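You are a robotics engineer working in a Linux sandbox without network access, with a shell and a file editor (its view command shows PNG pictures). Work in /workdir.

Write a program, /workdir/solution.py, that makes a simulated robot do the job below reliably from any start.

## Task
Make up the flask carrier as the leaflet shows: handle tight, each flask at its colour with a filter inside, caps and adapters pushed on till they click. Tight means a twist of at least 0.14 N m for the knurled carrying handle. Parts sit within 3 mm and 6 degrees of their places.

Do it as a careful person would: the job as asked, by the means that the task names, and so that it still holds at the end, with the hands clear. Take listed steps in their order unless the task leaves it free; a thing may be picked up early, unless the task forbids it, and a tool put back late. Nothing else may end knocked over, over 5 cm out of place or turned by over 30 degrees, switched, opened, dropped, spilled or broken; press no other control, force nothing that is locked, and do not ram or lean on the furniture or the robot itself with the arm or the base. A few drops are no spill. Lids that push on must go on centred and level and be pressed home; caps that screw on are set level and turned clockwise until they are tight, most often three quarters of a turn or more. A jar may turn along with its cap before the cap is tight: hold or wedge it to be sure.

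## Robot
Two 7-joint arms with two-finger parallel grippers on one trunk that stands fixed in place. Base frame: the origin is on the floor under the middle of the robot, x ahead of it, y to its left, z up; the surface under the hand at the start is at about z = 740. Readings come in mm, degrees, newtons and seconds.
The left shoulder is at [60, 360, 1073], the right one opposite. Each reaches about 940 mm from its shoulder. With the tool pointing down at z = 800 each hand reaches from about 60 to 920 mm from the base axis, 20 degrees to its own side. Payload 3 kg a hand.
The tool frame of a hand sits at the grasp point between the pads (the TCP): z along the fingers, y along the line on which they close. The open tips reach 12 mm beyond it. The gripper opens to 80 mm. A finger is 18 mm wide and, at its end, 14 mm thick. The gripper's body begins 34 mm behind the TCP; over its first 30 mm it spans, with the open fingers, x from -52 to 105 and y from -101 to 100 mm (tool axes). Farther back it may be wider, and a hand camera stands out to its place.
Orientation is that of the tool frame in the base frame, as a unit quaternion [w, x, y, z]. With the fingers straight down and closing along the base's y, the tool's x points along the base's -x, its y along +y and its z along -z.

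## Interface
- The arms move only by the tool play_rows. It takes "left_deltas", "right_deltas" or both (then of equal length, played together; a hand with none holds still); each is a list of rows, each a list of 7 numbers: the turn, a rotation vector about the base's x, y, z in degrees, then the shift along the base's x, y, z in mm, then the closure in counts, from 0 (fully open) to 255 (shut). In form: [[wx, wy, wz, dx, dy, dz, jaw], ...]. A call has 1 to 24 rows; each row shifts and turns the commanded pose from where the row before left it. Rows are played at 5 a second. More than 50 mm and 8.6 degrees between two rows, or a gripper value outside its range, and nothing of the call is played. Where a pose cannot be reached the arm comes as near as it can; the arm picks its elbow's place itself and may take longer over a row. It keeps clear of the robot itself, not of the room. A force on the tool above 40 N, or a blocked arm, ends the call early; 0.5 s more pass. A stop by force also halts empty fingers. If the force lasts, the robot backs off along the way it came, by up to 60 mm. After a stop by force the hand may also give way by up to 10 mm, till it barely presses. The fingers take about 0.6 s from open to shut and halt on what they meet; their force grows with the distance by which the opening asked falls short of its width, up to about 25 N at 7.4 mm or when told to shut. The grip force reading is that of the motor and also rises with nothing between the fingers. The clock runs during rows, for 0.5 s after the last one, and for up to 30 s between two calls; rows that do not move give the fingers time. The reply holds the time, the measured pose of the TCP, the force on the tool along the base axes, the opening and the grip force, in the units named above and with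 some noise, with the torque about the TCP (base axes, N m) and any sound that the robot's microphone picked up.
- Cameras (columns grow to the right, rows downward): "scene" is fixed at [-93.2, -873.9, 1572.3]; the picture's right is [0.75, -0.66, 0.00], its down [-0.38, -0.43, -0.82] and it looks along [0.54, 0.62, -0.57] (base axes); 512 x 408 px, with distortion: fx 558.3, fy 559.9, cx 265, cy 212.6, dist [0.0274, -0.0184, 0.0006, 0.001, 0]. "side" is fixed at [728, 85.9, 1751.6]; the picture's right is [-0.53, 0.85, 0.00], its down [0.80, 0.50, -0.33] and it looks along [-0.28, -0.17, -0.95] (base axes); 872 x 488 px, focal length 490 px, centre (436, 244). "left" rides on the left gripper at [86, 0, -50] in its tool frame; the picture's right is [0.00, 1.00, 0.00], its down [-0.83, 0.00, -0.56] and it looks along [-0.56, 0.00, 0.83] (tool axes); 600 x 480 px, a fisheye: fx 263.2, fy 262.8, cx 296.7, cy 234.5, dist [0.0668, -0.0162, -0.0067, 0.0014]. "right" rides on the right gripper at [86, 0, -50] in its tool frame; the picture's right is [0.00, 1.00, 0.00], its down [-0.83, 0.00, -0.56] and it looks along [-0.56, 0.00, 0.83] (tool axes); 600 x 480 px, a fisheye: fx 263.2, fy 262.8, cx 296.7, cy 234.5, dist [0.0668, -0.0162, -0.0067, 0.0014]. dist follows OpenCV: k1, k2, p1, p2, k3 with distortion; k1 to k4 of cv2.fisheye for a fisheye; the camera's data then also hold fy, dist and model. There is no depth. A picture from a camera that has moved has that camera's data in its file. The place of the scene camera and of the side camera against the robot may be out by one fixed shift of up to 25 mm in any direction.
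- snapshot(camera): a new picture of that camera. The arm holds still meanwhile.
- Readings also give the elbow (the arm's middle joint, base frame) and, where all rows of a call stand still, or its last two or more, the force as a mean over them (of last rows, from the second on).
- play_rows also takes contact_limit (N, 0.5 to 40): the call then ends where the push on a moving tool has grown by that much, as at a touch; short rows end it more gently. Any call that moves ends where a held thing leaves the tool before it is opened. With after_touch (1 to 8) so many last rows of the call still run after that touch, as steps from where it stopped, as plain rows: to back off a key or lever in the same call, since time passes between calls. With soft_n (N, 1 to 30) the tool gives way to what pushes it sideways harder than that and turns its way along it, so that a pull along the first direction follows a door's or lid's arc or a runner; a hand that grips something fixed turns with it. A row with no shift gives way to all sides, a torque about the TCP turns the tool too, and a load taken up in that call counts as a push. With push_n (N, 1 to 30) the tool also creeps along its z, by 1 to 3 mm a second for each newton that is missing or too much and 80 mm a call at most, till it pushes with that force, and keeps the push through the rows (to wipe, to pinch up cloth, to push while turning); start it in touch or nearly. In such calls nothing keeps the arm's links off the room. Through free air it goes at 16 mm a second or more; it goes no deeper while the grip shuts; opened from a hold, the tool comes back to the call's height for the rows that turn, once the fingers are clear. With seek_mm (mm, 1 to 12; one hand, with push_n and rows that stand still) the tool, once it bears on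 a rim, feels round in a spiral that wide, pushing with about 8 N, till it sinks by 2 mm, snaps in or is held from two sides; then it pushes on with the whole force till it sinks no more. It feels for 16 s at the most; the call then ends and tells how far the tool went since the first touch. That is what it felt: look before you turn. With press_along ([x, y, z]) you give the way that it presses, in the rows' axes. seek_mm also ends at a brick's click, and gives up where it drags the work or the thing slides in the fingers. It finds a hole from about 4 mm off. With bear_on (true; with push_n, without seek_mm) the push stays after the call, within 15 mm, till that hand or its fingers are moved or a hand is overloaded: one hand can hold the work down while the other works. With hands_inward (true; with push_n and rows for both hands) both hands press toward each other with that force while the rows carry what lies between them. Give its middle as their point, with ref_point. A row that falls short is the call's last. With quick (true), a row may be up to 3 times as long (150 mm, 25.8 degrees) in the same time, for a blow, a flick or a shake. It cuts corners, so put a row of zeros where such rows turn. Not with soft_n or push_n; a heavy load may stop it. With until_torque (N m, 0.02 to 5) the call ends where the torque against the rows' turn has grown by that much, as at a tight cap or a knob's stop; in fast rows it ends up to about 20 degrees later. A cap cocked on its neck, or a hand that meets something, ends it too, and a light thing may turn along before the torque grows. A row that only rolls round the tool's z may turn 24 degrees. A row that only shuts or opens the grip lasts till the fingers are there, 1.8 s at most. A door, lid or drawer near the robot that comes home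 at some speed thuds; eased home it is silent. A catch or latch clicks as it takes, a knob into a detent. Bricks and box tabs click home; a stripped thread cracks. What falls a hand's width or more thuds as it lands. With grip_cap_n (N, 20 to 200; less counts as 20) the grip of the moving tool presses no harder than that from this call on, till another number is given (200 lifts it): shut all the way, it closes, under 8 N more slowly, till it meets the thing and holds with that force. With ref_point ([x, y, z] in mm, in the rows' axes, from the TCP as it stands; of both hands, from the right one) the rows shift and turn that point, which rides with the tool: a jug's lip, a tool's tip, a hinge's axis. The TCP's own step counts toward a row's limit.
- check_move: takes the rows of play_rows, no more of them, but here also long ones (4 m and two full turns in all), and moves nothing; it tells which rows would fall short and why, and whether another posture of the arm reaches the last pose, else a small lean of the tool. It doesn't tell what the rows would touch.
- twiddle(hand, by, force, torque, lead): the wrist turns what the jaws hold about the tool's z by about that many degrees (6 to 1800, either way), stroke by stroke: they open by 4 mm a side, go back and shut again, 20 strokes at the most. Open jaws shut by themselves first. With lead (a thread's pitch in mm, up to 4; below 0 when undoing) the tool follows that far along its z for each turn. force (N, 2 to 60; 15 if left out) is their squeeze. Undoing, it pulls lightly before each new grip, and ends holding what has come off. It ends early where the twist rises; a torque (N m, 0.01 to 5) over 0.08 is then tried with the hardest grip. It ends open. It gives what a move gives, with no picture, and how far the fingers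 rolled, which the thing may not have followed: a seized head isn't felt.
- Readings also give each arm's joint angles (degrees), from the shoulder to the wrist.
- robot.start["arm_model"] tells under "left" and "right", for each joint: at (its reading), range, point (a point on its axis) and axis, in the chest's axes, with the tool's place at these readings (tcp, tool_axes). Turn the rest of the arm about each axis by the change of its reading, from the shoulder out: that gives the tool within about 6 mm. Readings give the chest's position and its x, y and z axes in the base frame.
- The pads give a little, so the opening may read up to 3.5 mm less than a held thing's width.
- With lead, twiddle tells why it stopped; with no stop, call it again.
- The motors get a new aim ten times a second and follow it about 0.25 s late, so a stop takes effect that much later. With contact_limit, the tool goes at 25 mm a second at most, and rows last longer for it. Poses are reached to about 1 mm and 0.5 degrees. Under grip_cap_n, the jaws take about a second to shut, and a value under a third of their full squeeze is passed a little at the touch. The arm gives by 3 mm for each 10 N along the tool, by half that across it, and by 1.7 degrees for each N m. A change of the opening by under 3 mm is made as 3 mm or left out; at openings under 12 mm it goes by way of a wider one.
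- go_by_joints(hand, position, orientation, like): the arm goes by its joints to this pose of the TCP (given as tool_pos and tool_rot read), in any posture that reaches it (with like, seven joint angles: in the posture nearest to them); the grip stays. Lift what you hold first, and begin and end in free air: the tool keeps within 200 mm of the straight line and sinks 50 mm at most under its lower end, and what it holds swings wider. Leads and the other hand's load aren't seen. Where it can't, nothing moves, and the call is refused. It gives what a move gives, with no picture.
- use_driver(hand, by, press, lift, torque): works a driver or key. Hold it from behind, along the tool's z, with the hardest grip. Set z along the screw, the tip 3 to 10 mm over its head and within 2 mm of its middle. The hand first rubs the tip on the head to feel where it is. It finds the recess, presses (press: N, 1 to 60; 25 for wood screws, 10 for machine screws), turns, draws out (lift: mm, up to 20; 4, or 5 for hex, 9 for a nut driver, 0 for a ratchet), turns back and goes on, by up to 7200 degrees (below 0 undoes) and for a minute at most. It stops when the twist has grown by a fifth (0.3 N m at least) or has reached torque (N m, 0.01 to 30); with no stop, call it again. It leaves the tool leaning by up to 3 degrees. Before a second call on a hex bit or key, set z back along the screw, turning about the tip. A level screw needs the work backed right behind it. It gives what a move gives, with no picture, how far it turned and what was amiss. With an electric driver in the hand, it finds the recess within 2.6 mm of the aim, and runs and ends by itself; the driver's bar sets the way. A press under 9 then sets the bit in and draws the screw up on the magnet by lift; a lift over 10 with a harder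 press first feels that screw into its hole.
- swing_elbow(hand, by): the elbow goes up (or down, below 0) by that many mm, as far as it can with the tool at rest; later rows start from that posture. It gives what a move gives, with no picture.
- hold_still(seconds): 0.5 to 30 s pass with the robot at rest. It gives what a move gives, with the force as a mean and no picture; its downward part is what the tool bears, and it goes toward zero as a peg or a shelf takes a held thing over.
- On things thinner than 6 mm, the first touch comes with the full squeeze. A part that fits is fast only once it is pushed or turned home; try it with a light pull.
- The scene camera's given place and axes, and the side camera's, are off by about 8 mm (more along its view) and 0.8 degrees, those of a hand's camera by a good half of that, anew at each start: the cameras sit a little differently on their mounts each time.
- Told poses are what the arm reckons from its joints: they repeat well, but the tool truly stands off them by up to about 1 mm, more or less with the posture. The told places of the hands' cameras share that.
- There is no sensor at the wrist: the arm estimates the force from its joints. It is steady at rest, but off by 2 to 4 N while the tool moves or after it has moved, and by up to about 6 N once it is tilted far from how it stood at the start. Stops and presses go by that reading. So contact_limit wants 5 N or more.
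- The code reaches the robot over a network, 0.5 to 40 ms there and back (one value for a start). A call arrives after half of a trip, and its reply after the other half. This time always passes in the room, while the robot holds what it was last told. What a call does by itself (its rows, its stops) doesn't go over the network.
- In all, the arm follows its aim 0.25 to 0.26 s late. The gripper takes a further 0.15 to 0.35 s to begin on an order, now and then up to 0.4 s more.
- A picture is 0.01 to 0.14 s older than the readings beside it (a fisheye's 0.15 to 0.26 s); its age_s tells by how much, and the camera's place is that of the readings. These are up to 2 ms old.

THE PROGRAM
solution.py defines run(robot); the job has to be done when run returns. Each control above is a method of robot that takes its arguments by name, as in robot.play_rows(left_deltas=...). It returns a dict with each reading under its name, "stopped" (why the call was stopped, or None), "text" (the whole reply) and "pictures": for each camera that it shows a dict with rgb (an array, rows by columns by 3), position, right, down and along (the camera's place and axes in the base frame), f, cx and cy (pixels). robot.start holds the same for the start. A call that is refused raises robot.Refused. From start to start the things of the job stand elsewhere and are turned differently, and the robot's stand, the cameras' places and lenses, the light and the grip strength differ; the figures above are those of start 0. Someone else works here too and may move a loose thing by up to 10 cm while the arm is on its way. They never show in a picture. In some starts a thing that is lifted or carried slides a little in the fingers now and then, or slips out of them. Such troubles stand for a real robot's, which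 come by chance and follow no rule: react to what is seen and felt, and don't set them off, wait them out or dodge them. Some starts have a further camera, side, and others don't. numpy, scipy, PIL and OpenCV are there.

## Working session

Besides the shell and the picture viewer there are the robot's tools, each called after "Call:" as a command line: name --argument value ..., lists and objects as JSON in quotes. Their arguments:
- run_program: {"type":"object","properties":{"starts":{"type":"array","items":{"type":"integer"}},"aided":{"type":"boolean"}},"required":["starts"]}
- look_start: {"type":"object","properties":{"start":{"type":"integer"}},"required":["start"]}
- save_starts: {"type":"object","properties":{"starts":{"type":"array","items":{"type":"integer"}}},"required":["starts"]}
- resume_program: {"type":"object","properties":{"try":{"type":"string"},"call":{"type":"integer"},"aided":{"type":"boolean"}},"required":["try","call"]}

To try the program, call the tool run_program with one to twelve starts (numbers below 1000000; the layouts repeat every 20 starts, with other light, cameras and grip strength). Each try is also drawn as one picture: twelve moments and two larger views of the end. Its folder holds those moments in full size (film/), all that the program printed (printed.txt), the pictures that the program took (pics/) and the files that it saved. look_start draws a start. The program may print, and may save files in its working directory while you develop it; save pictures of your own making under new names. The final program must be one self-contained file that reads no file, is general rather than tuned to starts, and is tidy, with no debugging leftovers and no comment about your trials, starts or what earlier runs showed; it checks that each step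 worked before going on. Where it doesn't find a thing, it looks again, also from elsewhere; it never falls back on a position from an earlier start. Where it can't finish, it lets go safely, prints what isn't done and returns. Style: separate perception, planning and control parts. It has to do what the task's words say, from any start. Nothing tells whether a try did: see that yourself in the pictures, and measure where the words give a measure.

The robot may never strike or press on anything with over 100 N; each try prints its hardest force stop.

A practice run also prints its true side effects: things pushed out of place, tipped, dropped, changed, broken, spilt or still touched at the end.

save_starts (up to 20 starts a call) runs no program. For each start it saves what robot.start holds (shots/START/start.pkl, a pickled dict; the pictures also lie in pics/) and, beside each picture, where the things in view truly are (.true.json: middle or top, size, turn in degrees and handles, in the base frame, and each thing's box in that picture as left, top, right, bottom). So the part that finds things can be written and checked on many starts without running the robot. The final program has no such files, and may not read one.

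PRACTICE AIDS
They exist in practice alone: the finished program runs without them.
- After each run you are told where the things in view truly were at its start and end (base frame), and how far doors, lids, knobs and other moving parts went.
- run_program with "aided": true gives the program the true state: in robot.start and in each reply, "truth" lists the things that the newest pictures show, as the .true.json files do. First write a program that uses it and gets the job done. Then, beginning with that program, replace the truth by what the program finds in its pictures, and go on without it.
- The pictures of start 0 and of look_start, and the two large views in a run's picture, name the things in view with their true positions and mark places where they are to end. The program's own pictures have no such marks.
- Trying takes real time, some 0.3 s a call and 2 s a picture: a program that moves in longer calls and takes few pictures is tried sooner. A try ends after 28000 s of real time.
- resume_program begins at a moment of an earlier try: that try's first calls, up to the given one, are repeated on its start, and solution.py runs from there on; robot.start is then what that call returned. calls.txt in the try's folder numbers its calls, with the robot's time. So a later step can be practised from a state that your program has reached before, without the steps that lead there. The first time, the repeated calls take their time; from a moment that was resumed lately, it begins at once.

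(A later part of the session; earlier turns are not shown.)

```bash
cd /workdir && cat src/d_scene.py && cat src/z_debug.py
```

```text
FLAT = (4, 4, 0.01, 0.01, 0.01, 2)  # slack of a thing that can only slide and turn on the bench
PLAIN = 1.4  # a lying part is plainly seen once its quality is so many times that which counts as seen
BENCH = np.array([[250.0, -580.0], [930.0, 470.0]])  # where the things of the job may be


def round_about(point, reach):
    """The part of the bench within reach of a point, as its two corners."""
    return np.clip([point[:2] - reach, point[:2] + reach], *BENCH)


def right_way_round(T, views, others):
    """Of an adapter's pose and the same turned end for end, the one whose flange is where the pictures show it."""
    def merit(U):
        flange = fit(FLANGE, U, views, np.ones(6), pose(apply(U, FLANGE.middle)), others)
        return quality(ADAPTER, U, views, others) + quality(FLANGE, flange, views, others)
    return max((T, fit(ADAPTER, T @ END_FOR_END, views, (1.5, 1.5, 1, 3, 3, 3), others=others, rough=True)), key=merit)


def best_of(trials, favours=itertools.repeat(1.0)):
    """The best of some fits, each a quality and a pose. A favour makes a likelier fit count for more."""
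    return max(zip(trials, favours), key=lambda entry: entry[0][0] * entry[1])[0]


class Scene:
    """What is known of the bench: the carrier with what is seated on it, the loose parts, and the rest."""

    def __init__(self):
        self.carrier = self.tray = self.mat = self.leaflet = None
        self.loose = []
        self.phantoms = []  # places where a part was expected and a close look showed none
        self.seated = {}  # by (kind, colour of the well); the handle's colour is None

    def things(self, *without):
        everything = [self.carrier, self.tray, self.mat, self.leaflet, *self.loose, *self.seated.values()]
        return [thing for thing in everything if thing is not None and thing not in without]

    def loose_of(self, kind):
        return [thing for thing in self.loose if thing.kind is kind]

    def stack(self, colour):
        """What is seated in one well, from the bottom up."""
        return [thing for (_, well), thing in self.seated.items() if well == colour]

    def support(self, kind, colour):
        """The thing that takes a part."""
        if kind is ADAPTER_KIND:
            return self.seated[CAP_KIND, colour]
        return self.seated[FLASK_KINDS[colour], colour] if kind in (FILTER_KIND, CAP_KIND) else self.carrier

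    def goal(self, kind, colour):
        """Where a part belongs. Adapters lean away from the carrier's labels."""
        T, support = self.carrier.pose @ pose((WELL_X.get(colour, 0.0), 0, kind.seat)), self.support(kind, colour)
        if support is not self.carrier:
            T[:2, 3] = apply(support.pose, support.shape.solids[-1].b)[:2]
        return T

    def bench(self):
        """Two corners of the stretch round the fixtures that is sure to be bench, well back from its edges."""
        fixtures = np.vstack([thing.skin for thing in (self.carrier, self.tray, self.mat) if thing])[:, :2]
        return np.array([fixtures.min(axis=0) + (10, -150), fixtures.max(axis=0) + (100, 0)])

    def overhang(self, points):
        """How far some points reach beyond that stretch."""
        low, high = self.bench()
        return max(0.0, (low - points[:, :2]).max(), (points[:, :2] - high).max())

    def surface(self, points, inset=2.0):
        """The height of what is under each point: the bench, or a top of the mat, the tray or the carrier."""
        heights = np.full(len(points), TABLE_Z)
        for thing in filter(None, (self.mat, self.tray, self.carrier)):
            local = apply(inverse(thing.pose), points)
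            for box in thing.shape.solids:
                inside = (local[:, :2] > box.low[:2] + inset) & (local[:, :2] < box.high[:2] - inset)
                over = inside.all(axis=1) & (local[:, 2] > box.high[2] - SHEET - 4)
                heights[over] = np.maximum(heights[over], TABLE_Z + box.high[2])
        return heights

    def resting_places(self, corners, spacing):
        """A grid of points on the bench, the mat, the tray and the carrier."""
        places = grid((*corners[0], TABLE_Z + 100), (*corners[1], TABLE_Z + 100), spacing)
        places[:, 2] = self.surface(places, 0.0)
        return places

    def find_fixture(self, shape, turns, corners, views, sure):
        """The carrier, the tray, the mat or the leaflet, or None."""
        places = grid((*corners[0], TABLE_Z), (*corners[1], TABLE_Z), 6.0 if shape in (CARRIER, LEAFLET) else 4.0)
        poses = [fit(shape, T, views, FLAT, rough=True) for T in itertools.islice(candidates(shape, turns, places, views[:2], 2), 4)]
        best = max(poses, key=lambda T: quality(shape, T, views))
        return Thing(shape, best) if quality(shape, best, views) >= sure else None

    def move_carrier(self, T):
        change = T @ inverse(self.carrier.pose)
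        for thing in (self.carrier, *self.seated.values()):
            thing.pose = rigid(change @ thing.pose)

    def find_carrier(self, views, corners, turns):
        found = self.find_fixture(CARRIER, turns, corners, views, 0.33)
        if found and self.carrier:
            self.move_carrier(found.pose)
        self.carrier = self.carrier or found
        return found is not None

    def confirm_carrier(self, view, held=()):
        """Corrects the carrier's pose by a new view. False if it is not there."""
        others = self.things(self.carrier) + list(held)
        T = fit(CARRIER, self.carrier.pose, [view], (1.5, 1.5, 0.01, 0.01, 0.01, 0.5), others=others)
        if quality(CARRIER, T, [view], others) < 0.2:
            return False
        self.move_carrier(T)
        return True

    def _standing_in_holes(self, kind):
        """Yields guesses at parts of this kind that stand in the block's holes."""
        if kind is HANDLE_KIND:
            guesses = [pose(HANDLE_HOLE)]
        else:
            guesses = [pose(hole - X, turn(Y, 4) @ turn(Z, -90)) for hole in ADAPTER_HOLES if kind is ADAPTER_KIND]
        for guess in guesses if self.tray else ():
            yield Thing(kind.shape, self.tray.pose @ guess, kind, in_hole=True)

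    def _refit(self, thing, guess, views, slack, rough=True):
        """Fits a loose part to some views, from a guess at its pose. Gives the quality and the pose."""
        others, frame, views = self.things(thing), None, nearest_views(views, thing.middle, 5)
        if thing.in_hole:
            slack, frame = (0.7, 0.7, 0.3, 1, 1, 4 if thing.kind is ADAPTER_KIND else 0.01), pose(guess[:3, 3])
        T = fit(thing.shape, guess, views, slack, frame, others, rough)
        if thing.kind is ADAPTER_KIND and not thing.in_hole:
            T = right_way_round(T, views, others)
        return quality(thing.shape, T, views, others), T

    def _tumbled(self, thing, views):
        """The quality and the pose of a part that is about where it seemed to be, but turned in any way."""
        tops = self.resting_places(round_about(thing.middle, 24), 4.0)
        places = np.unique(np.vstack([tops, tops * (1, 1, 0) + TABLE_Z * Z]), axis=0)
        guesses = itertools.islice(candidates(thing.shape, thing.kind.tumbles, places, views, 3), 6)
        return best_of(self._refit(thing, guess, views, (3, 3, 4, 9, 9, 9)) for guess in guesses)

    def _lying_about(self, kind, turns, views, corners):
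        """Yields guesses at parts of this kind that rest somewhere in one of the given ways, the likeliest first."""
        places = self.resting_places(corners, 2.5 if turns is UPRIGHT else 4.0)
        if self.leaflet:
            local = apply(inverse(self.leaflet.pose), places)
            places = places[(np.abs(local[:, 1]) > 230) | (local[:, 2] > 22)]
        for T in candidates(kind.shape, turns, places, views, 3) if len(places) else ():
            yield Thing(kind.shape, T, kind)

    def _clashes(self, thing, share):
        """Whether a part would be the twin of one that is known, or have more than a share of it inside another thing."""
        twins = [other for other in self.loose_of(thing.kind) if np.linalg.norm(other.middle - thing.middle) < 16]
        solid = [other for other in self.things(thing, self.mat) if not (thing.in_hole and other is self.tray)]
        return bool(twins) or any(other.holds(thing.skin + 3 * Z * (other.kind is None)).mean() > share for other in solid)

    def discover(self, kind, views, corners, total, rigour=1.0):
        """Adds loose parts of a kind, as some views show them, till there are so many. Less rigour admits fainter ones."""
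        doubtful, tried = [], []

        def lacking():
            return len(self.loose_of(kind)) < total

        def admit(merit, thing, least):
            least += 0.2 * sum(np.linalg.norm(thing.middle - place) < 12 for place in self.phantoms)
            if lacking() and merit >= least * thing.sure and not self._clashes(thing, 0.15):
                self.loose.append(thing)
            elif merit >= 0.4 * thing.sure and not thing.in_hole:
                doubtful.append((merit, thing))

        for turns in [None] + kind.rests:
            tilt = {FILTER_KIND: 12, CAP_KIND: 6}.get(kind, 0.3) if turns is UPRIGHT else 10
            slack = (2.5, 2.5, 3, tilt, tilt, 0.01 if turns is UPRIGHT else 6)
            guesses = self._lying_about(kind, turns, views, corners) if turns else self._standing_in_holes(kind)
            guesses = (guess for guess in guesses if not self._clashes(guess, 0.3))
            for _ in range(3):
                found = []
                for thing in itertools.islice(guesses, 7 if lacking() else 0):
                    merit, thing.pose = self._refit(thing, thing.pose, views, slack)
                    found.append((merit, thing))
                for merit, thing in sorted(found, key=lambda entry: -entry[0]):
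                    admit(merit, thing, rigour if thing.in_hole else 1.0 if turns is UPRIGHT else PLAIN)
        for merit, thing in sorted(doubtful, key=lambda entry: -entry[0]):
            fresh = len(tried) < 4 and all(np.linalg.norm(thing.middle - place) > 20 for place in tried)
            if lacking() and fresh and not self._clashes(thing, 0.3):
                tried.append(thing.middle)
                merit, thing.pose = best_of([(merit, thing.pose), self._tumbled(thing, views)], (1.2, 1.0))
                admit(merit, thing, rigour)

    def confirm(self, thing, views):
        """Corrects a loose part's pose by close views. False if it is no longer there."""
        spin = 0.01 if thing.kind is not ADAPTER_KIND and thing.tilt < 45 else 3
        tilt = 0.2 if thing.kind in FLASK_KINDS.values() and thing.tilt < 10 else 2.0 * len(views)
        loosely = (0.8 * len(views) ** 2, tilt, tilt, spin)
        trials = [self._refit(thing, thing.pose, views, (1.5, 1.5, *loosely), rough=False),
                  self._refit(thing, thing.pose, views, (7, 7, *loosely))]
        merit, T = best_of(trials, (1.15, 1.0))
        if thing.tilt > 10:
            if merit < PLAIN * thing.sure and len(views) > 1:
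                merit, T = best_of([(merit, T), self._tumbled(thing, views)], (1.15, 1.0))
            at_rest = self._refit(thing, toppled(thing.shape, T, self.surface), views, (3, 3, 0.3, 0.4, 0.4, spin))
            merit, T = best_of([(merit, T), at_rest], (1.0, 1.15))
        if merit < 0.8 * thing.sure:
            self.phantoms.append(thing.middle)
            return False
        thing.pose = T
        return True

    def confirm_held(self, thing, grip, *views):
        """Corrects the pose of a part that may have slid, swung or rolled between the pads. The first view is its hand's."""
        others, hand, trials = self.things(thing), views[0].tool, []
        narrowed = views[0].opening / grip.width if thing.kind.soft else 1.0
        squash = hand @ np.diag([1, narrowed, 1, 1]) @ inverse(hand)
        axis = thing.pose[:3, :3] @ grip.axis
        across = unit(np.cross(hand[:3, 1], axis))
        frame = pose(apply(thing.pose, grip.point), np.column_stack([across, np.cross(axis, across), axis]))
        roll = 4.0 if thing.kind is ADAPTER_KIND else 0.01
        for slack in ((0.3, 0.2, 0.3, 0.3, 0.6, roll), (3, 0.3, 5, 1, 8, 2 * roll), (6, 0.3, 9, 1, 16, 3 * roll)):
            T = fit(thing.shape, squash @ thing.pose, views, slack, frame, others, rough=slack[0] > 1)
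            trials.append((quality(thing.shape, T, views, others), T))
        merit, T = best_of(trials, (1.2, 1.0, 0.9))
        thing.pose = rigid(inverse(squash) @ T)
        return merit

    def confirm_support(self, thing, view, held):
        """Corrects by a view where a seated part stands in the play of its well."""
        others = self.things(thing) + [held]
        T = fit(thing.shape, thing.pose, [view], (1.2, 1.2, 0.2, 0.2, 0.2, 0.01), others=others)
        if quality(thing.shape, T, [view], others) >= 0.7 * thing.kind.sure:
            thing.pose = T

    def confirm_seated(self, thing, views):
        """Measures how a part sits that has just been put in its place. False if it is not there."""
        others, trials = self.things(thing), []
        roll = 6.0 if thing.kind is ADAPTER_KIND else 0.01
        for slack in ((1, 1, 0.6, 0.6, 0.6, roll), (1.5, 1.5, 4, 6, 6, 2 * roll)):
            T = fit(thing.shape, thing.pose, views, slack, pose(thing.pose[:3, 3]), others, rough=slack[2] > 1)
            trials.append((quality(thing.shape, T, views, others), T))
        merit, T = best_of(trials, (1.25, 1.0))
        if merit >= 0.7 * thing.kind.sure:
            thing.pose = T
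        return merit >= 0.7 * thing.kind.sure

    def flaw(self, thing, colour):
        """What is wrong with how a seated part sits, or None."""
        off = inverse(self.goal(thing.kind, colour)) @ thing.pose
        if abs(off[2, 3]) > 2.7:
            return f"it sits {off[2, 3]:.0f} mm too high"
        if thing.tilt > 4:
            return f"it leans by {thing.tilt:.0f} degrees"
        if thing.kind is ADAPTER_KIND and abs(heading(off[:3, 0])) > 2.5:
            return f"it is turned by {heading(off[:3, 0]):.0f} degrees"
        return None




# ---------------- development only ----------------
import pickle, io, time, sys, traceback, copy
RESUME = None      # (run folder, index of saved state)
EXTRA = False
OFFSET = None
UNWIND = False
ONLY = None        # stop after so many steps
_G = {}
def _names():
    out = {}
    def add(name, v):
        if isinstance(v, (Kind, Shape, Grip)): out.setdefault(id(v), (name, v))
        if isinstance(v, Kind):
            for i, g in enumerate(v.grips + list(v.presses)): add(f"{name}.g{i}", g)
    for k, v in list(globals().items()):
        if k.isupper():
                for kk, vv in v.items(): add(f"{k}.{kk}", vv)
            else: add(k, v)
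    return out
def _dumps(obj):
    names = _names(); f = io.BytesIO()
    class P(pickle.Pickler):
        def persistent_id(s, o):
            if id(o) in names: return names[id(o)][0]
            if isinstance(o, type) and globals().get(o.__name__) is o: return 'class:' + o.__name__
    P(f).dump(obj); return f.getvalue()
def _loads(b):
    names = dict(_names().values())
    class U(pickle.Unpickler):
        def persistent_load(s, n): return globals()[n[6:]] if n.startswith('class:') else names.get(n)
    return U(io.BytesIO(b)).load()
def _state(job):
    return _dumps(dict(scene=vars(job.scene), job={k: v for k, v in vars(job).items() if k not in ('link', 'arms', 'scene', 'planner')},
                       arms={s: dict(mount=a.camera.mount, gains=a.camera.gains, jaw=a.jaw, part=a.part, grip=a.grip, held=a.held) for s, a in job.arms.items()}))
def _restore(job, b):
    st = _loads(b); vars(job.scene).update(st['scene']); vars(job).update(st['job'])
    if 'done' not in st['job']: job.done = set(job.scene.seated); job.fastened = set(job.done)
    for s, d in st['arms'].items():
        job.arms[s].camera.mount = d.pop('mount'); job.arms[s].camera.gains = d.pop('gains', job.arms[s].camera.gains); vars(job.arms[s]).update(d)
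def _strip(r):
    r = dict(r); r['pictures'] = {c: {k: v for k, v in p.items() if k != 'rgb'} for c, p in r.get('pictures', {}).items()}; r.pop('text', None); return r
class _Spy:
    def __init__(s, robot, start):
        s.r, s.start, s.Refused, s.log, s.states, s.truth, s.t, s.base = robot, start, robot.Refused, [], [], start.get('truth', []), start.get('time', 0), 0
    def __getattr__(s, name):
        def f(**k):
            try: r = getattr(s.r, name)(**k)
            except s.Refused as e:
                s.log.append((name, k, str(e))); raise
            s.log.append((name, k, _strip(r))); s.t = r.get('time', s.t)
            if name == 'snapshot': s.truth = r.get('truth', []); _watch(s)
            if name == 'check_move' and 'in reach' not in r['text']: _say('[check]', r['text'][:260])
            if name == 'go_by_joints': _say('[go_by_joints]', r.get(k['hand'] + '_joint angles'), r.get(k['hand'] + '_tool_pos'))
            if r.get('stopped') or r.get('heard'): _say(f"[{name}] stopped={str(r.get('stopped'))[:150]} heard={r.get('heard')}")
            return r
        return f
def _say(*a): print(f"   #{_G['spy'].base + len(_G['spy'].log)} t{_G['spy'].t:.0f}", *a)
_OUT = []
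def print(*a):
    line = ' '.join(map(str, a)); _OUT.append(line)
    if _G.get('offline'): sys.stdout.write(line + '\n')
    elif not line.startswith(' ') and not line.endswith(': done'): sys.stdout.write(line[-400:] + '\n')
def _watch(s):
    known = _G.setdefault('known', {}); job = _G.get('job')
    for t in s.truth:
        c = np.array(t['centre']); ps = known.setdefault(t['name'], [])
        hands = [a for a in job.arms.values() if np.linalg.norm(a.pose[:3, 3] - c) < 75 and a.part] if job else []
        if hands and hands[0].part and _true(hands[0].part) is t and np.linalg.norm(hands[0].part.middle - c) < 30:
            a = hands[0]; _say(f"   in hand: true {np.round(apply(inverse(a.pose), c), 1)} tilt {t['tilt']} believed {np.round(apply(a.held, a.part.shape.middle), 1)} w {a.opening}")
        elif not any(np.linalg.norm(c - p) < 3.5 for p in ps):
            if s.log: _say('   NEW POS', t['name'], c, 'yaw', t['yaw'], 'tilt', t['tilt'])
            ps.append(c)
_KEY = {'handle': 'handle', 'filter': 'filter', 'cap': 'rubber cap', 'adapter': 'adapter'}
def _true(thing):
    n = thing.kind.name if thing.kind else 'carrier'
    key = _KEY.get(n, n.replace(' flask', '-taped'))
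    ts = [t for t in _G['spy'].truth if key in t['name']]
    return min(ts, key=lambda t: np.linalg.norm(np.array(t['centre']) - thing.middle)) if ts else None
def _err(thing):
    t = _true(thing); s = f"at {np.round(thing.middle, 1)} tilt {thing.tilt:.1f}"
    if t and np.linalg.norm(thing.middle - t['centre']) < 40: s += f" | err {np.round(thing.middle - t['centre'], 1)} true tilt {t.get('tilt')}"
    return s
def _wrap(cls, name, after=None, before=None):
    old = getattr(cls, name)
    def new(self, *a, **k):
        if before: before(self, *a, **k)
        t = time.process_time(); r = old(self, *a, **k)
        if after: after(self, r, time.process_time() - t, *a, **k)
        return r
    setattr(cls, name, new)
def _save():
    s = _G['spy']
    if not _G.get('offline'): open('debug.txt', 'w').write('\n'.join(_OUT) + '\n')
    if not _G.get('offline'): pickle.dump(dict(start=_strip(s.start), log=s.log, states=s.states, base=s.base, start_rgb={h: s.start['pictures'][h]['rgb'] for h in SIDES}), open('log.pkl', 'wb'))
def _before_attempt(job, kind, colour):
    _G['job'] = job; s = _G['spy']; s.states.append((s.base + len(s.log), step_name(kind, colour), _state(job))); _say(f"== state {len(s.states) - 1}: {step_name(kind, colour)}")
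def _after_survey(job, r, dt):
    if ONLY == 0: _before_attempt(job, HANDLE_KIND, None)
    _G['spy'].truth = _G['spy'].start.get('truth', [])
    _say(f"survey cpu {dt:.0f}", {s: np.round(a.camera.mount[:3, 3], 1).tolist() for s, a in job.arms.items()}, 'fixtures', [t and np.round(t.middle).tolist() for t in (job.scene.tray, job.scene.mat, job.scene.leaflet)])
    for t in [job.scene.carrier] + job.scene.loose: print('      ', t.kind.name if t.kind else 'carrier', 'hole' * t.in_hole, _err(t))
def _g(p): return f"{p.side} tilt {p.grip.tilt} pt {np.round(p.grip.point)} depth {p.grip.depth} open {p.opening} yaw {heading(-p.tool[:3, 0]):.0f} lean {angle_between(p.tool[:3, 2], -Z):.0f} cost {p.cost:.1f}"
def _hook():
    _wrap(Job, 'attempt', before=_before_attempt)
    _wrap(Job, 'survey', _after_survey)
    _wrap(Job, 'choose', lambda j, r, dt, *a: _say(f"choose {dt:.1f}s {_g(r[1])}"))
    _wrap(Job, 'show', lambda j, r, dt, *a: _say(f"show {r and _g(r)}"))
    _wrap(Job, 'set_down', lambda j, r, dt, *a, **k: _say(f"set_down {r} {dt:.1f}s", r and _err(j.scene.loose[-1])))
    _wrap(Job, 'hand_over', lambda j, r, dt, *a: _say(f"hand_over {r} {dt:.1f}s"))
    _wrap(Arm, 'slide', lambda a, r, dt, t, st: _say(f"slid {np.round(r)} of {np.sum(st, axis=0)}"))
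    _wrap(Scene, 'confirm', lambda sc, r, dt, th, vs: _say(f"confirm {r} q {quality(th.shape, th.pose, vs, sc.things(th)):.2f}", _err(th)))
    _wrap(Scene, 'confirm_held', lambda sc, r, dt, th, g, *v: _say(f"held q {r:.2f} moved {np.round(apply(inverse(v[0].tool), th.middle) - apply(inverse(v[0].tool), _G['m']), 1)}", _err(th)), lambda sc, th, *v: _G.update(m=th.middle))
    _wrap(Scene, 'confirm_seated', lambda sc, r, dt, th, vs: _say(f"seated {th.kind.name} {r} q {quality(th.shape, th.pose, vs, sc.things(th)):.2f} dz {th.pose[2, 3] - TABLE_Z - th.kind.seat:.1f}", _yaw(sc, th), _err(th)))
    _wrap(Scene, 'confirm_support', lambda sc, r, dt, th, v, h: _say(f"support {th.kind.name} q {quality(th.shape, th.pose, [v], sc.things(th) + [h]):.2f}", _err(th)))
    _wrap(Scene, 'discover', lambda sc, r, dt, k, v, c, n, *a: _say(f"discover {k.name} {len(sc.loose_of(k))}/{n} {dt:.0f}s") if len(sc.loose_of(k)) < n or _G['spy'].states else None)
    _wrap(Scene, 'confirm_carrier', lambda sc, r, dt, v, h=(): _say(f"carrier {r} q {quality(CARRIER, sc.carrier.pose, [v], sc.things(sc.carrier) + list(h)):.2f} yaw {heading(sc.carrier.pose[:3, 0]):.1f}", _err(sc.carrier)))
    _wrap(Arm, 'take', lambda a, r, dt, p, g: _say(f"took w {a.opening} F {a.reading('finger_force')} {_g(g)}") or (EXTRA and a.look()))
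    _wrap(Arm, 'twist_felt', lambda a, r, dt, *k: _say('twist', np.round(r, 2).tolist()))
    _wrap(Arm, 'feel', lambda a, r, dt, *d: _G.setdefault('feel', []).append('P' * (len(d) > 1) + f"{a.pose[2, 3]:.1f}:{r:.0f}" + '*' * bool(a.link.readings.get('heard'))))
    _wrap(Arm, 'lower', lambda a, r, dt, *k: _say('lower', np.round(r[0], 1), r[1], ' '.join(_G.pop('feel')), 'F', a.reading('mean force').round(1)))
    if UNWIND:
        old_survey = Job.survey
        def survey(job):
            old_survey(job); a = job.arms['left']; job.go(a, pose((520, 200, 1000), turn(Z, -150) @ DOWN)); a.unwind(shifted(PARKED['left'], 50 * Z))
        Job.survey = survey
    if OFFSET:
        old = Job.line_up
        def line_up(job, arm, *a):
            d = old(job, arm, *a); arm.move(shifted(arm.pose, np.array(OFFSET))); return d
        Job.line_up = line_up
def _yaw(sc, th):
    t = _true(th)
    return f"yaw {wrap(heading(th.pose[:3, 0]) - heading(sc.carrier.pose[:3, 0])):.1f} true {t and wrap(t['yaw'] - heading(sc.carrier.pose[:3, 0])):.1f}" if th.kind is ADAPTER_KIND and t else ''
_run = run
def run(robot):
    np.set_printoptions(suppress=True, precision=1)
    start = robot.start
    if RESUME:
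        old = pickle.load(open(f'/workdir/runs/{RESUME[0]}/log.pkl', 'rb')); n, name, blob = old['states'][RESUME[1]]
        start = {**old['start'], **start, 'arm_model': old['start']['arm_model'], 'pictures': {h: dict(old['start']['pictures'][h], rgb=old['start_rgb'][h]) for h in SIDES}}
        last = [r for _, _, r in old['log'][:n - old['base']] if isinstance(r, dict) and 'left_tool_pos' in r]
        if last and 'left_tool_pos' not in robot.start: start.update({k: v for k, v in last[-1].items() if k != 'pictures'})
    spy = _G['spy'] = _Spy(robot, start)
    _watch(spy)
    if RESUME:
        spy.base = n; Job.survey = lambda job: _restore(job, blob)
    do = Job.do_step
    def do_step(job, kind, colour):
        if (kind, colour) in job.done: return
        _G['n'] = _G.get('n', 0) + 1
        if ONLY is not None and _G['n'] > ONLY: raise Setback('enough')
        do(job, kind, colour)
    Job.do_step = do_step
    _hook(); t = time.process_time()
    try: _run(spy)
    except Exception:
        if _G.get('offline'): raise
        print(traceback.format_exc())
    _say(f"end cpu {time.process_time() - t:.0f}"); _save()
```

```bash
cd /workdir && cat src/b_models.py
```

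```text
# ======================================================================================
# Models of the things and of the hand
# ======================================================================================

TABLE_Z = 740.0
SHEET = 6.0  # thickness of the mat and of the tray
COLOURS = ("red", "blue", "yellow", "green")
WELL_X = dict(zip(COLOURS, (-108.0, -48.0, 48.0, 108.0)))  # along the carrier


class Rod:
    """A cylinder from a to b. Rims says which of its ends show as edges."""

    def __init__(self, a, b, radius, finish=None, rims=(True, True)):
        self.a, self.b = (np.array(p, float) if np.ndim(p) else p * Z for p in (a, b))
        self.radius, self.finish, self.rims = radius, finish, rims
        self.axis, self.length = unit(self.b - self.a), np.linalg.norm(self.b - self.a)

    def creases(self, spacing):
        return [Ring(end, self.radius, self.axis).creases(spacing)[0]
                for end, shown in zip((self.a, self.b), self.rims) if shown]

    def outline(self, eye, spacing, streaks):
        """The two lines along which the sight from the eye grazes the wall."""
        middle = spread(self.a, self.b, spacing)
        toward = eye - self.a - (eye - self.a) @ self.axis * self.axis
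        cosine = self.radius / max(np.linalg.norm(toward), self.radius)
        front, side = unit(toward) * cosine, np.cross(self.axis, unit(toward)) * np.sqrt(1 - cosine ** 2)
        along = np.broadcast_to(self.axis, middle.shape)
        lines = [front - side, front + side]
        if streaks and self.finish == "polished":
            lines += [unit(unit(toward) + across * side) for across in (-0.6, 0, 0.6)]
        return [(middle + self.radius * line, along) for line in lines]

    def skin(self, spacing):
        out = spokes(self.axis, self.radius, spacing)
        wall = spread(self.a, self.b, spacing)[:, None] + self.radius * out
        ends = [end + r * spokes(self.axis, r, spacing) for end in (self.a, self.b)
                for r in np.arange(self.radius, 1, -spacing)]
        return np.vstack([wall.reshape(-1, 3)] + ends)

    def holds(self, points):
        along = (points - self.a) @ self.axis
        off_axis = np.linalg.norm(points - self.a - along[:, None] * self.axis, axis=1)
        return (along > 0) & (along < self.length) & (off_axis < self.radius)

    def hides(self, eye, points, inset):
        """Whether the rod, made smaller by the inset, lies between the eye and each point."""
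        ray, origin = points - eye, eye - self.a
        ray_z, origin_z = ray @ self.axis + 1e-9, origin @ self.axis
        a = np.sum(ray * ray, axis=1) - ray_z ** 2 + 1e-9
        b = ray @ origin - ray_z * origin_z
        square = b * b - a * (origin @ origin - origin_z ** 2 - (self.radius - inset) ** 2)
        root = np.sqrt(np.maximum(square, 0))
        ends = (inset - origin_z) / ray_z, (self.length - inset - origin_z) / ray_z
        enter = np.maximum(np.maximum((-b - root) / a, np.minimum(*ends)), 0)
        leave = np.minimum(np.minimum((-b + root) / a, np.maximum(*ends)), 1)
        return enter < leave


class Box:
    """A box along the axes of its thing. Of its edges, those round the top are looked for."""

    finish = None

    def __init__(self, xs, ys, zs):
        self.low, self.high = np.sort(np.array([xs, ys, zs], float), axis=1).T

    def creases(self, spacing):
        (x0, y0, _), (x1, y1, z) = self.low, self.high
        corners = np.array([[x0, y0, z], [x1, y0, z], [x1, y1, z], [x0, y1, z]])
        sides = [(spread(a, b, 2 * spacing), unit(b - a)) for a, b in zip(corners, np.roll(corners, -1, 0))]
        return [(points, np.broadcast_to(along, points.shape)) for points, along in sides]

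    def outline(self, eye, spacing, streaks):
        return []

    def skin(self, spacing):
        axes = [np.linspace(a, b, int((b - a) / spacing) + 2) for a, b in zip(self.low, self.high)]
        points = np.stack(np.meshgrid(*axes), -1).reshape(-1, 3)
        return points[((points == self.low) | (points == self.high)).any(axis=1)]

    def holds(self, points):
        return ((points > self.low) & (points < self.high)).all(axis=1)

    def hides(self, eye, points, inset):
        ray = points - eye + 1e-9
        first, second = (self.low + inset - eye) / ray, (self.high - inset - eye) / ray
        enter = np.maximum(np.minimum(first, second).max(axis=1), 0)
        return enter < np.minimum(np.maximum(first, second).min(axis=1), 1)


class Ring:
    """A circular edge on a surface: the rim of a hole or the border of a colour."""

    def __init__(self, centre, radius, axis=Z):
        self.centre = np.array(centre, float) if np.ndim(centre) else centre * Z
        self.radius, self.axis = radius, axis

    def creases(self, spacing):
        out = spokes(self.axis, self.radius, spacing)
        return [(self.centre + self.radius * out, np.cross(self.axis, out))]


class Shape:
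    """A rigid thing in its own frame: solids, rings on them, and marks of colour as (paint, points)."""

    def __init__(self, solids, rings=(), marks=(), spacing=3.0):
        self.solids, self.marks, self.spacing = solids, marks, spacing
        self.creases = [edge for item in (*solids, *rings) for edge in item.creases(spacing)]
        self.skin = np.vstack([s.skin(1.5 * spacing) for s in solids])
        self.middle = (self.skin.min(axis=0) + self.skin.max(axis=0)) / 2
        self.reach = np.linalg.norm(self.skin - self.middle, axis=1).max()

    def hides(self, eye, points, inset=0.3):
        hidden = np.zeros(len(points), bool)
        for solid in self.solids:
            if solid.finish != "glass":
                hidden |= solid.hides(eye, points, inset)
        return hidden

    def contour(self, eye, streaks=False):
        """Points on the edges that the eye sees, and the edges' directions there.

        Streaks adds the lines of light and dark that run along polished tubes.
        """
        edges = self.creases + [edge for s in self.solids for edge in s.outline(eye, self.spacing, streaks)]
        points, directions = (np.vstack(column) for column in zip(*edges))
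        seen = ~self.hides(eye, points)
        return points[seen], directions[seen]


def band(paint, radius, heights, x=0.0):
    """A mark of colour: circles of one radius at some heights."""
    return paint, np.vstack([(x, 0, z) + radius * spokes(Z, radius, 10.0) for z in heights])


def flask_shape(colour):
    return Shape([Rod(0, 48, 19.8, "glass", (False, False)), Rod(48, 73, 20),
                  Rod(73, 86, 19.8, "glass", (False, False)), Rod(93, 106, 15.5, "glass", (False, True))],
                 [Ring(106, 14)], [band(colour, 20, (54, 60, 66))])


KNEE, LEAN = 47 * Z, turn(X, -45) @ Z  # an adapter rises from its tip to the knee, then leans toward its y


def adapter_shape():
    path = [0 * Z, KNEE - 9 * Z, KNEE + 9 * LEAN, KNEE + 45.3 * LEAN]
    tube = [Rod(a, b, 6, "polished", (i == 0, False)) for i, (a, b) in enumerate(zip(path, path[1:]))]
    wall = np.vstack([spread(rod.a, rod.b, 7.0) + 6 * side for rod in tube for side in spokes(rod.axis, 6, 5.0)])
    return Shape(tube + [Rod(path[-1], KNEE + 48.5 * LEAN, 9.7, "polished")], marks=[("warm", wall)], spacing=2.5)


CARRIER = Shape([Box((-142, 142), (-33.2, 33.2), (0, 36))],
                [Ring((x, 0, 36.3), r) for x in WELL_X.values() for r in (21.5, 26.5)] + [Ring(36, 5.2)],
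                [band("pale " + colour, 24.5, [36.3], x) for colour, x in WELL_X.items()], spacing=4.0)
ADAPTER_HOLES = [np.array((x, y, SHEET)) for x in (11.0, 73.0) for y in (-42.0, 42.0)]  # their floors, on the tray
HANDLE_HOLE = np.array((112.0, 0.0, 12.0))
TRAY = Shape([Box((-133, 133), (-73.5, 73.5), (0, SHEET)), Box((-7, 127), (-60, 60), (SHEET, 26))],
             [Ring(hole + 20 * Z, 7) for hole in ADAPTER_HOLES], spacing=3.5)
MAT = Shape([Box((-134, 134), (-79, 79), (0, SHEET))],
            marks=[("mat", grid((-120, -70, SHEET), (120, 70, SHEET), 35.0))], spacing=4.0)
LEAFLET = Shape([Box((0, 297), (-210, 210), (-3, 0))], marks=[("warm", grid((15, -195, 0), (150, 195, 0), 26.0))],
                spacing=6.0)
HANDLE = Shape([Rod(0, 14, 3.8), Rod(14, 18, 7.8), Rod(18, 123, 4.8, None, (False, False)),
                Rod(123, 143.5, 12.8), Rod(125, 141.5, 14.5, None, (False, False))],
               marks=[band("black", 14.5, (128, 138)), band("black", 8, [143.5])])
FLASKS = {colour: flask_shape(colour) for colour in COLOURS}
FILTER = Shape([Rod(0, 7.5, 13, None, (False, False)), Rod(7.5, 15, 15)], [Ring(15, 11)],
               [band("white", 13, [15]), band("white", 13, [7.5])], spacing=2.5)
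CAP = Shape([Rod(0, 26.5, 23.6), Rod(26.5, 45.3, 11.6)], [Ring(45.3, 6.8)],
            [band("brown", 23.6, (8, 20)), band("brown", 18, [26.5]), band("brown", 11.6, [37])])
ADAPTER = adapter_shape()
FLANGE = Shape(ADAPTER.solids[-1:], spacing=1.5)
END_FOR_END = pose(KNEE) @ pose(R=turn(unit(LEAN - Z), 180)) @ pose(-KNEE)  # only the flange tells these two apart
HAND_BODY = [Box((-22, 22), (-102, 102), (-45, -34)), Box((-31, 31), (-102, 102), (-100, -45)),
             Box((-52, -30), (-20, 20), (-88, -44)), Box((25, 80), (-14, 14), (-102, -68)),
             Box((-48, 48), (-55, 55), (-260, -97))]
HAND_CAMERA = Box((72, 112), (-22, 22), (-90, -48))
HAND_CAMERA_AT = np.array([86.0, 0.0, -50.0])


def pad_edges(opening, half=8.85, back=-5.5, tip=9.2, thick=8.4):
    """Points on the crisp edges of the two black pads, and their directions, in the tool frame."""
    lines = np.array([[(half, 1, tip), (half, thick + 2, tip)], [(-half, 0, back), (-half, thick - 1, back)],
                      [(half, thick, back + 1), (half, thick, tip - 1)],
                      [(1 - half, thick, back), (half - 1, thick, back)]]) + opening / 2 * Y
    lines = np.vstack([lines, lines * (1, -1, 1)])
    points = np.linspace(lines[:, 0], lines[:, 1], 10, axis=1)
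    return points.reshape(-1, 3), np.repeat(unit(lines[:, 1] - lines[:, 0]), 10, axis=0)


def fingers(opening):
    """Both fingers as boxes in the tool frame."""
    steps = ((9, 0, 14, (-9, 12)), (10, 2, 20, (-20, -9)), (10.5, 6, 27, (-36, -20)))
    return [Box((-half, half), (side * (opening / 2 + inner), side * (opening / 2 + outer)), zs)
            for half, inner, outer, zs in steps for side in (-1, 1)]


def yaws(step, low=0, high=360):
    return [turn(Z, angle) for angle in np.arange(low, high, step)]


def lying(tilt, step):
    return [R @ turn(Y, tilt) for R in yaws(step)]


@dataclass(frozen=True, eq=False)
class Grip:
    """A way to pinch a part round one of its axes. Tilt 0 takes it from above, 90 from the side."""
    point: np.ndarray  # on that axis, between the pads
    axis: np.ndarray
    width: float
    tilt: float
    cost: float
    spins: tuple = tuple(range(0, 360, 15))  # round the axis; at 0 the fingers close along the part's x
    depth: float = 0.0  # how far beyond the TCP the point lies
    plays: tuple = (18, 12, 7)  # by how much the fingers may open wider than the part

    def tools(self, T=np.eye(4)):
        """The tool's poses on a part at this pose. Where there are several spins, x is taken to point upward."""
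        frame = T[:3, :3] @ swing(Z, self.axis)
        start = heading(frame[2] if abs(frame[2, 2]) < 0.998 else frame[0]) if len(self.spins) > 1 else 0.0
        turns = [frame @ turn(Z, start + spin + 90) @ turn(Y, -self.tilt) @ DOWN for spin in self.spins]
        return [pose(apply(T, self.point) - self.depth * R[:, 2], R) for R in turns]


@dataclass(frozen=True, eq=False)
class Press(Grip):
    """The shut fingertips, set from above on a lying part to slide it along the bench."""
    radius: float = 0.0  # of the part at the point

    def tools(self, T=np.eye(4)):
        return super().tools(pose(apply(T, self.point) - self.point + (self.radius + 1.5 + tip_drop(self.tilt)) * Z))


def tip_drop(tilt):
    """How far below the TCP the fingertips end."""
    return 12 * np.cos(np.radians(tilt)) + 9 * abs(np.sin(np.radians(tilt)))


def top_grips(floor, width, tilts, **options):
    """Grips from above whose fingertips end at the height of the floor."""
    return [Grip((floor + tip_drop(tilt)) * Z, Z, width, tilt, cost, **options) for tilt, cost in tilts.items()]


def adapter_grips(floor, leans):
    """Grips on an adapter's upright end that lean away from its flange. With a tilt below 0 the camera is over the flange."""
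    return [grip for lean, cost in leans.items()
            for grip in top_grips(floor, 12.0, {lean: cost}, spins=(0,)) + top_grips(floor, 12.0, {-lean: cost + 3}, spins=(180,))]


def side_grips(point, axis, width, cost, tilts=(90, 70, 110, -90, -70, -110), depths=(0, 4, 6, 7.5)):
    """Grips across an axis. With a tilt above 0 the hand's camera is on the side of the axis's start."""
    rolls = tuple(base + roll for base in (90, 270) for roll in range(-30, 31, 10))
    return [Grip(point, axis, width, tilt, cost + depth / 2 + abs(abs(tilt) - 90) / 8, rolls, depth)
            for tilt in tilts for depth in depths]


def presses(point, radius, cost):
    return [Press(point, Z, 0.0, tilt, cost + abs(tilt) / 10, tuple(range(0, 360, 20)), plays=(1,), radius=radius)
            for tilt in (0, 15, -15, 30, -30)]


@dataclass(frozen=True, eq=False)
class Kind:
    """A sort of part: how it looks and lies, how it may be held, and how it sits on the carrier."""
    name: str
    shape: Shape
    sure: float  # the quality from which it counts as seen
    rests: list  # groups of orientations in which it lies as a rule, the likeliest first
    tumbles: list  # the orientations that it may have after a fall or a push
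    seating_grips: list  # with these it can be put in its place
    passing_grips: list  # these leave room for the other hand to take it in a seating grip
    moving_grips: list  # with these it can only be moved into the open
    seat: float  # height of its origin over the bench when in place
    entry: float  # how far above that it first meets what takes it
    fastening: str  # "rests", "clicks" or "screws"
    spare: float = 0.0  # it is let go this far above its seat
    soft: bool = False  # it goes oval between the pads
    presses: list = ()  # with these it can be slid out of a place that is too narrow for a grip

    @property
    def grips(self):
        return self.seating_grips + self.passing_grips + self.moving_grips


LEANS = {0: 0.0, 12: 0.6, -12: 0.8, 25: 1.5, -25: 2.0, 35: 3.0, -35: 4.0, 45: 5.0, -45: 6.0}
UPRIGHT = [np.eye(3)]
ANY_TILT = [R for tilt in range(20, 170, 20) for R in lying(tilt, 18)] + [DOWN]
ANY_ROLL = [R @ turn(Y, tilt) @ roll @ turn(X, 22.5) for R in yaws(15, 0, 180) for tilt in range(54, 127, 18) for roll in yaws(30)]
HANDLE_KIND = Kind("handle", HANDLE, 0.24, [lying(86, 6)], ANY_TILT, top_grips(120, 29.5, {0: 0.0}),
                   side_grips(85 * Z, Z, 9.5, 1) + side_grips(60 * Z, Z, 9.5, 2),
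                   side_grips(132 * Z, Z, 29.5, 1), 22.0, 14.0, "screws",
                   presses=presses(90 * Z, 4.8, 0) + presses(55 * Z, 4.8, 1) + presses(132 * Z, 14.5, 1))
FLASK_KINDS = {colour: Kind(colour + " flask", shape, 0.22, [UPRIGHT, lying(90, 10)], ANY_TILT, top_grips(94, 30.5, LEANS),
                            side_grips(45 * Z, Z, 39.5, 1) + side_grips(25 * Z, Z, 39.5, 2),
                            side_grips(70 * Z, Z, 39.5, 1), 8.0, 28.0, "rests", 0.5)
               for colour, shape in FLASKS.items()}
FILTER_KIND = Kind("filter", FILTER, 0.38, [UPRIGHT, lying(90, 20)], ANY_TILT,
                   top_grips(5.5, 29.0, {0: 0.0, 12: 1.5, -12: 1.5, 25: 3.0, -25: 3.0, 45: 6.0, -45: 6.0})
                   + top_grips(9.0, 29.0, {0: 8.0, 25: 10.0}),
                   side_grips(9 * Z, Z, 29.0, 1) + [Grip(1 * Z, Z, 28.0, 180, 1.0)], [], 106.5, 7.5, "rests", 2.5)
CAP_KIND = Kind("cap", CAP, 0.25, [UPRIGHT, lying(90, 15)], ANY_TILT, top_grips(28, 23.0, LEANS),
                side_grips(12 * Z, Z, 47.0, 1), side_grips(37 * Z, Z, 23.0, 1), 100.0, 21.5, "clicks", soft=True)
ADAPTER_KIND = Kind("adapter", ADAPTER, 0.22, [lying(90, 12) + lying(-90, 12)], ANY_ROLL,
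                    adapter_grips(29, {25: 0.0, 15: 1.0, 35: 1.0, 45: 3.0}) + adapter_grips(38, {3: 4.0}),
                    side_grips(12 * Z, Z, 12.0, 0, (90, 110)) + side_grips(6 * Z, Z, 12.0, 2, (90, 110)),
                    side_grips(28 * Z, Z, 12.0, 0) + side_grips(12 * Z, Z, 12.0, 2, (-90,))
                    + side_grips(KNEE + 18 * LEAN, LEAN, 12.0, 0) + side_grips(KNEE + 32 * LEAN, LEAN, 12.0, 1),
                    126.0, 20.0, "clicks",
                    presses=presses(KNEE + 2 * (LEAN - Z), 6.0, 0) + presses(25 * Z, 6.0, 2) + presses(KNEE + 22 * LEAN, 6.0, 2))


def toppled(shape, T, surface):
    """The pose at which a shape comes to rest from a given one. Surface gives the height of what is under some points."""
    for most in np.geomspace(14, 0.7, 14):
        points = apply(T, shape.skin)
        centre = points.mean(axis=0)
        levers = np.radians(points - centre)
        rises = np.column_stack([np.ones(len(points)), levers[:, 1], -levers[:, 0]])
        step = linprog([1, 0, 0], -rises, points[:, 2] - surface(points), bounds=[(None, None)] + [(-most, most)] * 2).x
        T = pose(centre + step[0] * Z, turn((*step[1:], 0), 1.0)) @ pose(-centre) @ T
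    return T


def resting_on(shape, R, place):
    """The pose at which a shape, turned as given, lies on a level surface with its middle over a place on it."""
    return pose(place - (R @ shape.middle) * (1, 1, 0) - (shape.skin @ R[2]).min() * Z, R)


@dataclass(eq=False)
class Thing:
    shape: Shape
    pose: np.ndarray
    kind: Kind = None
    in_hole: bool = False  # it stands in one of the holes of the tray's block

    @property
    def middle(self):
        return apply(self.pose, self.shape.middle)

    @property
    def skin(self):
        return apply(self.pose, self.shape.skin)

    @property
    def tilt(self):
        return angle_between(self.pose[:3, 2], Z)

    @property
    def sure(self):
        """The quality from which a loose part counts as seen; less is needed where it has but one way to stand."""
        return self.kind.sure * (0.6 if self.in_hole else 1.0)

    def holds(self, points):
        local = apply(inverse(self.pose), points)
        return np.any([solid.holds(local) for solid in self.shape.solids], axis=0)
```

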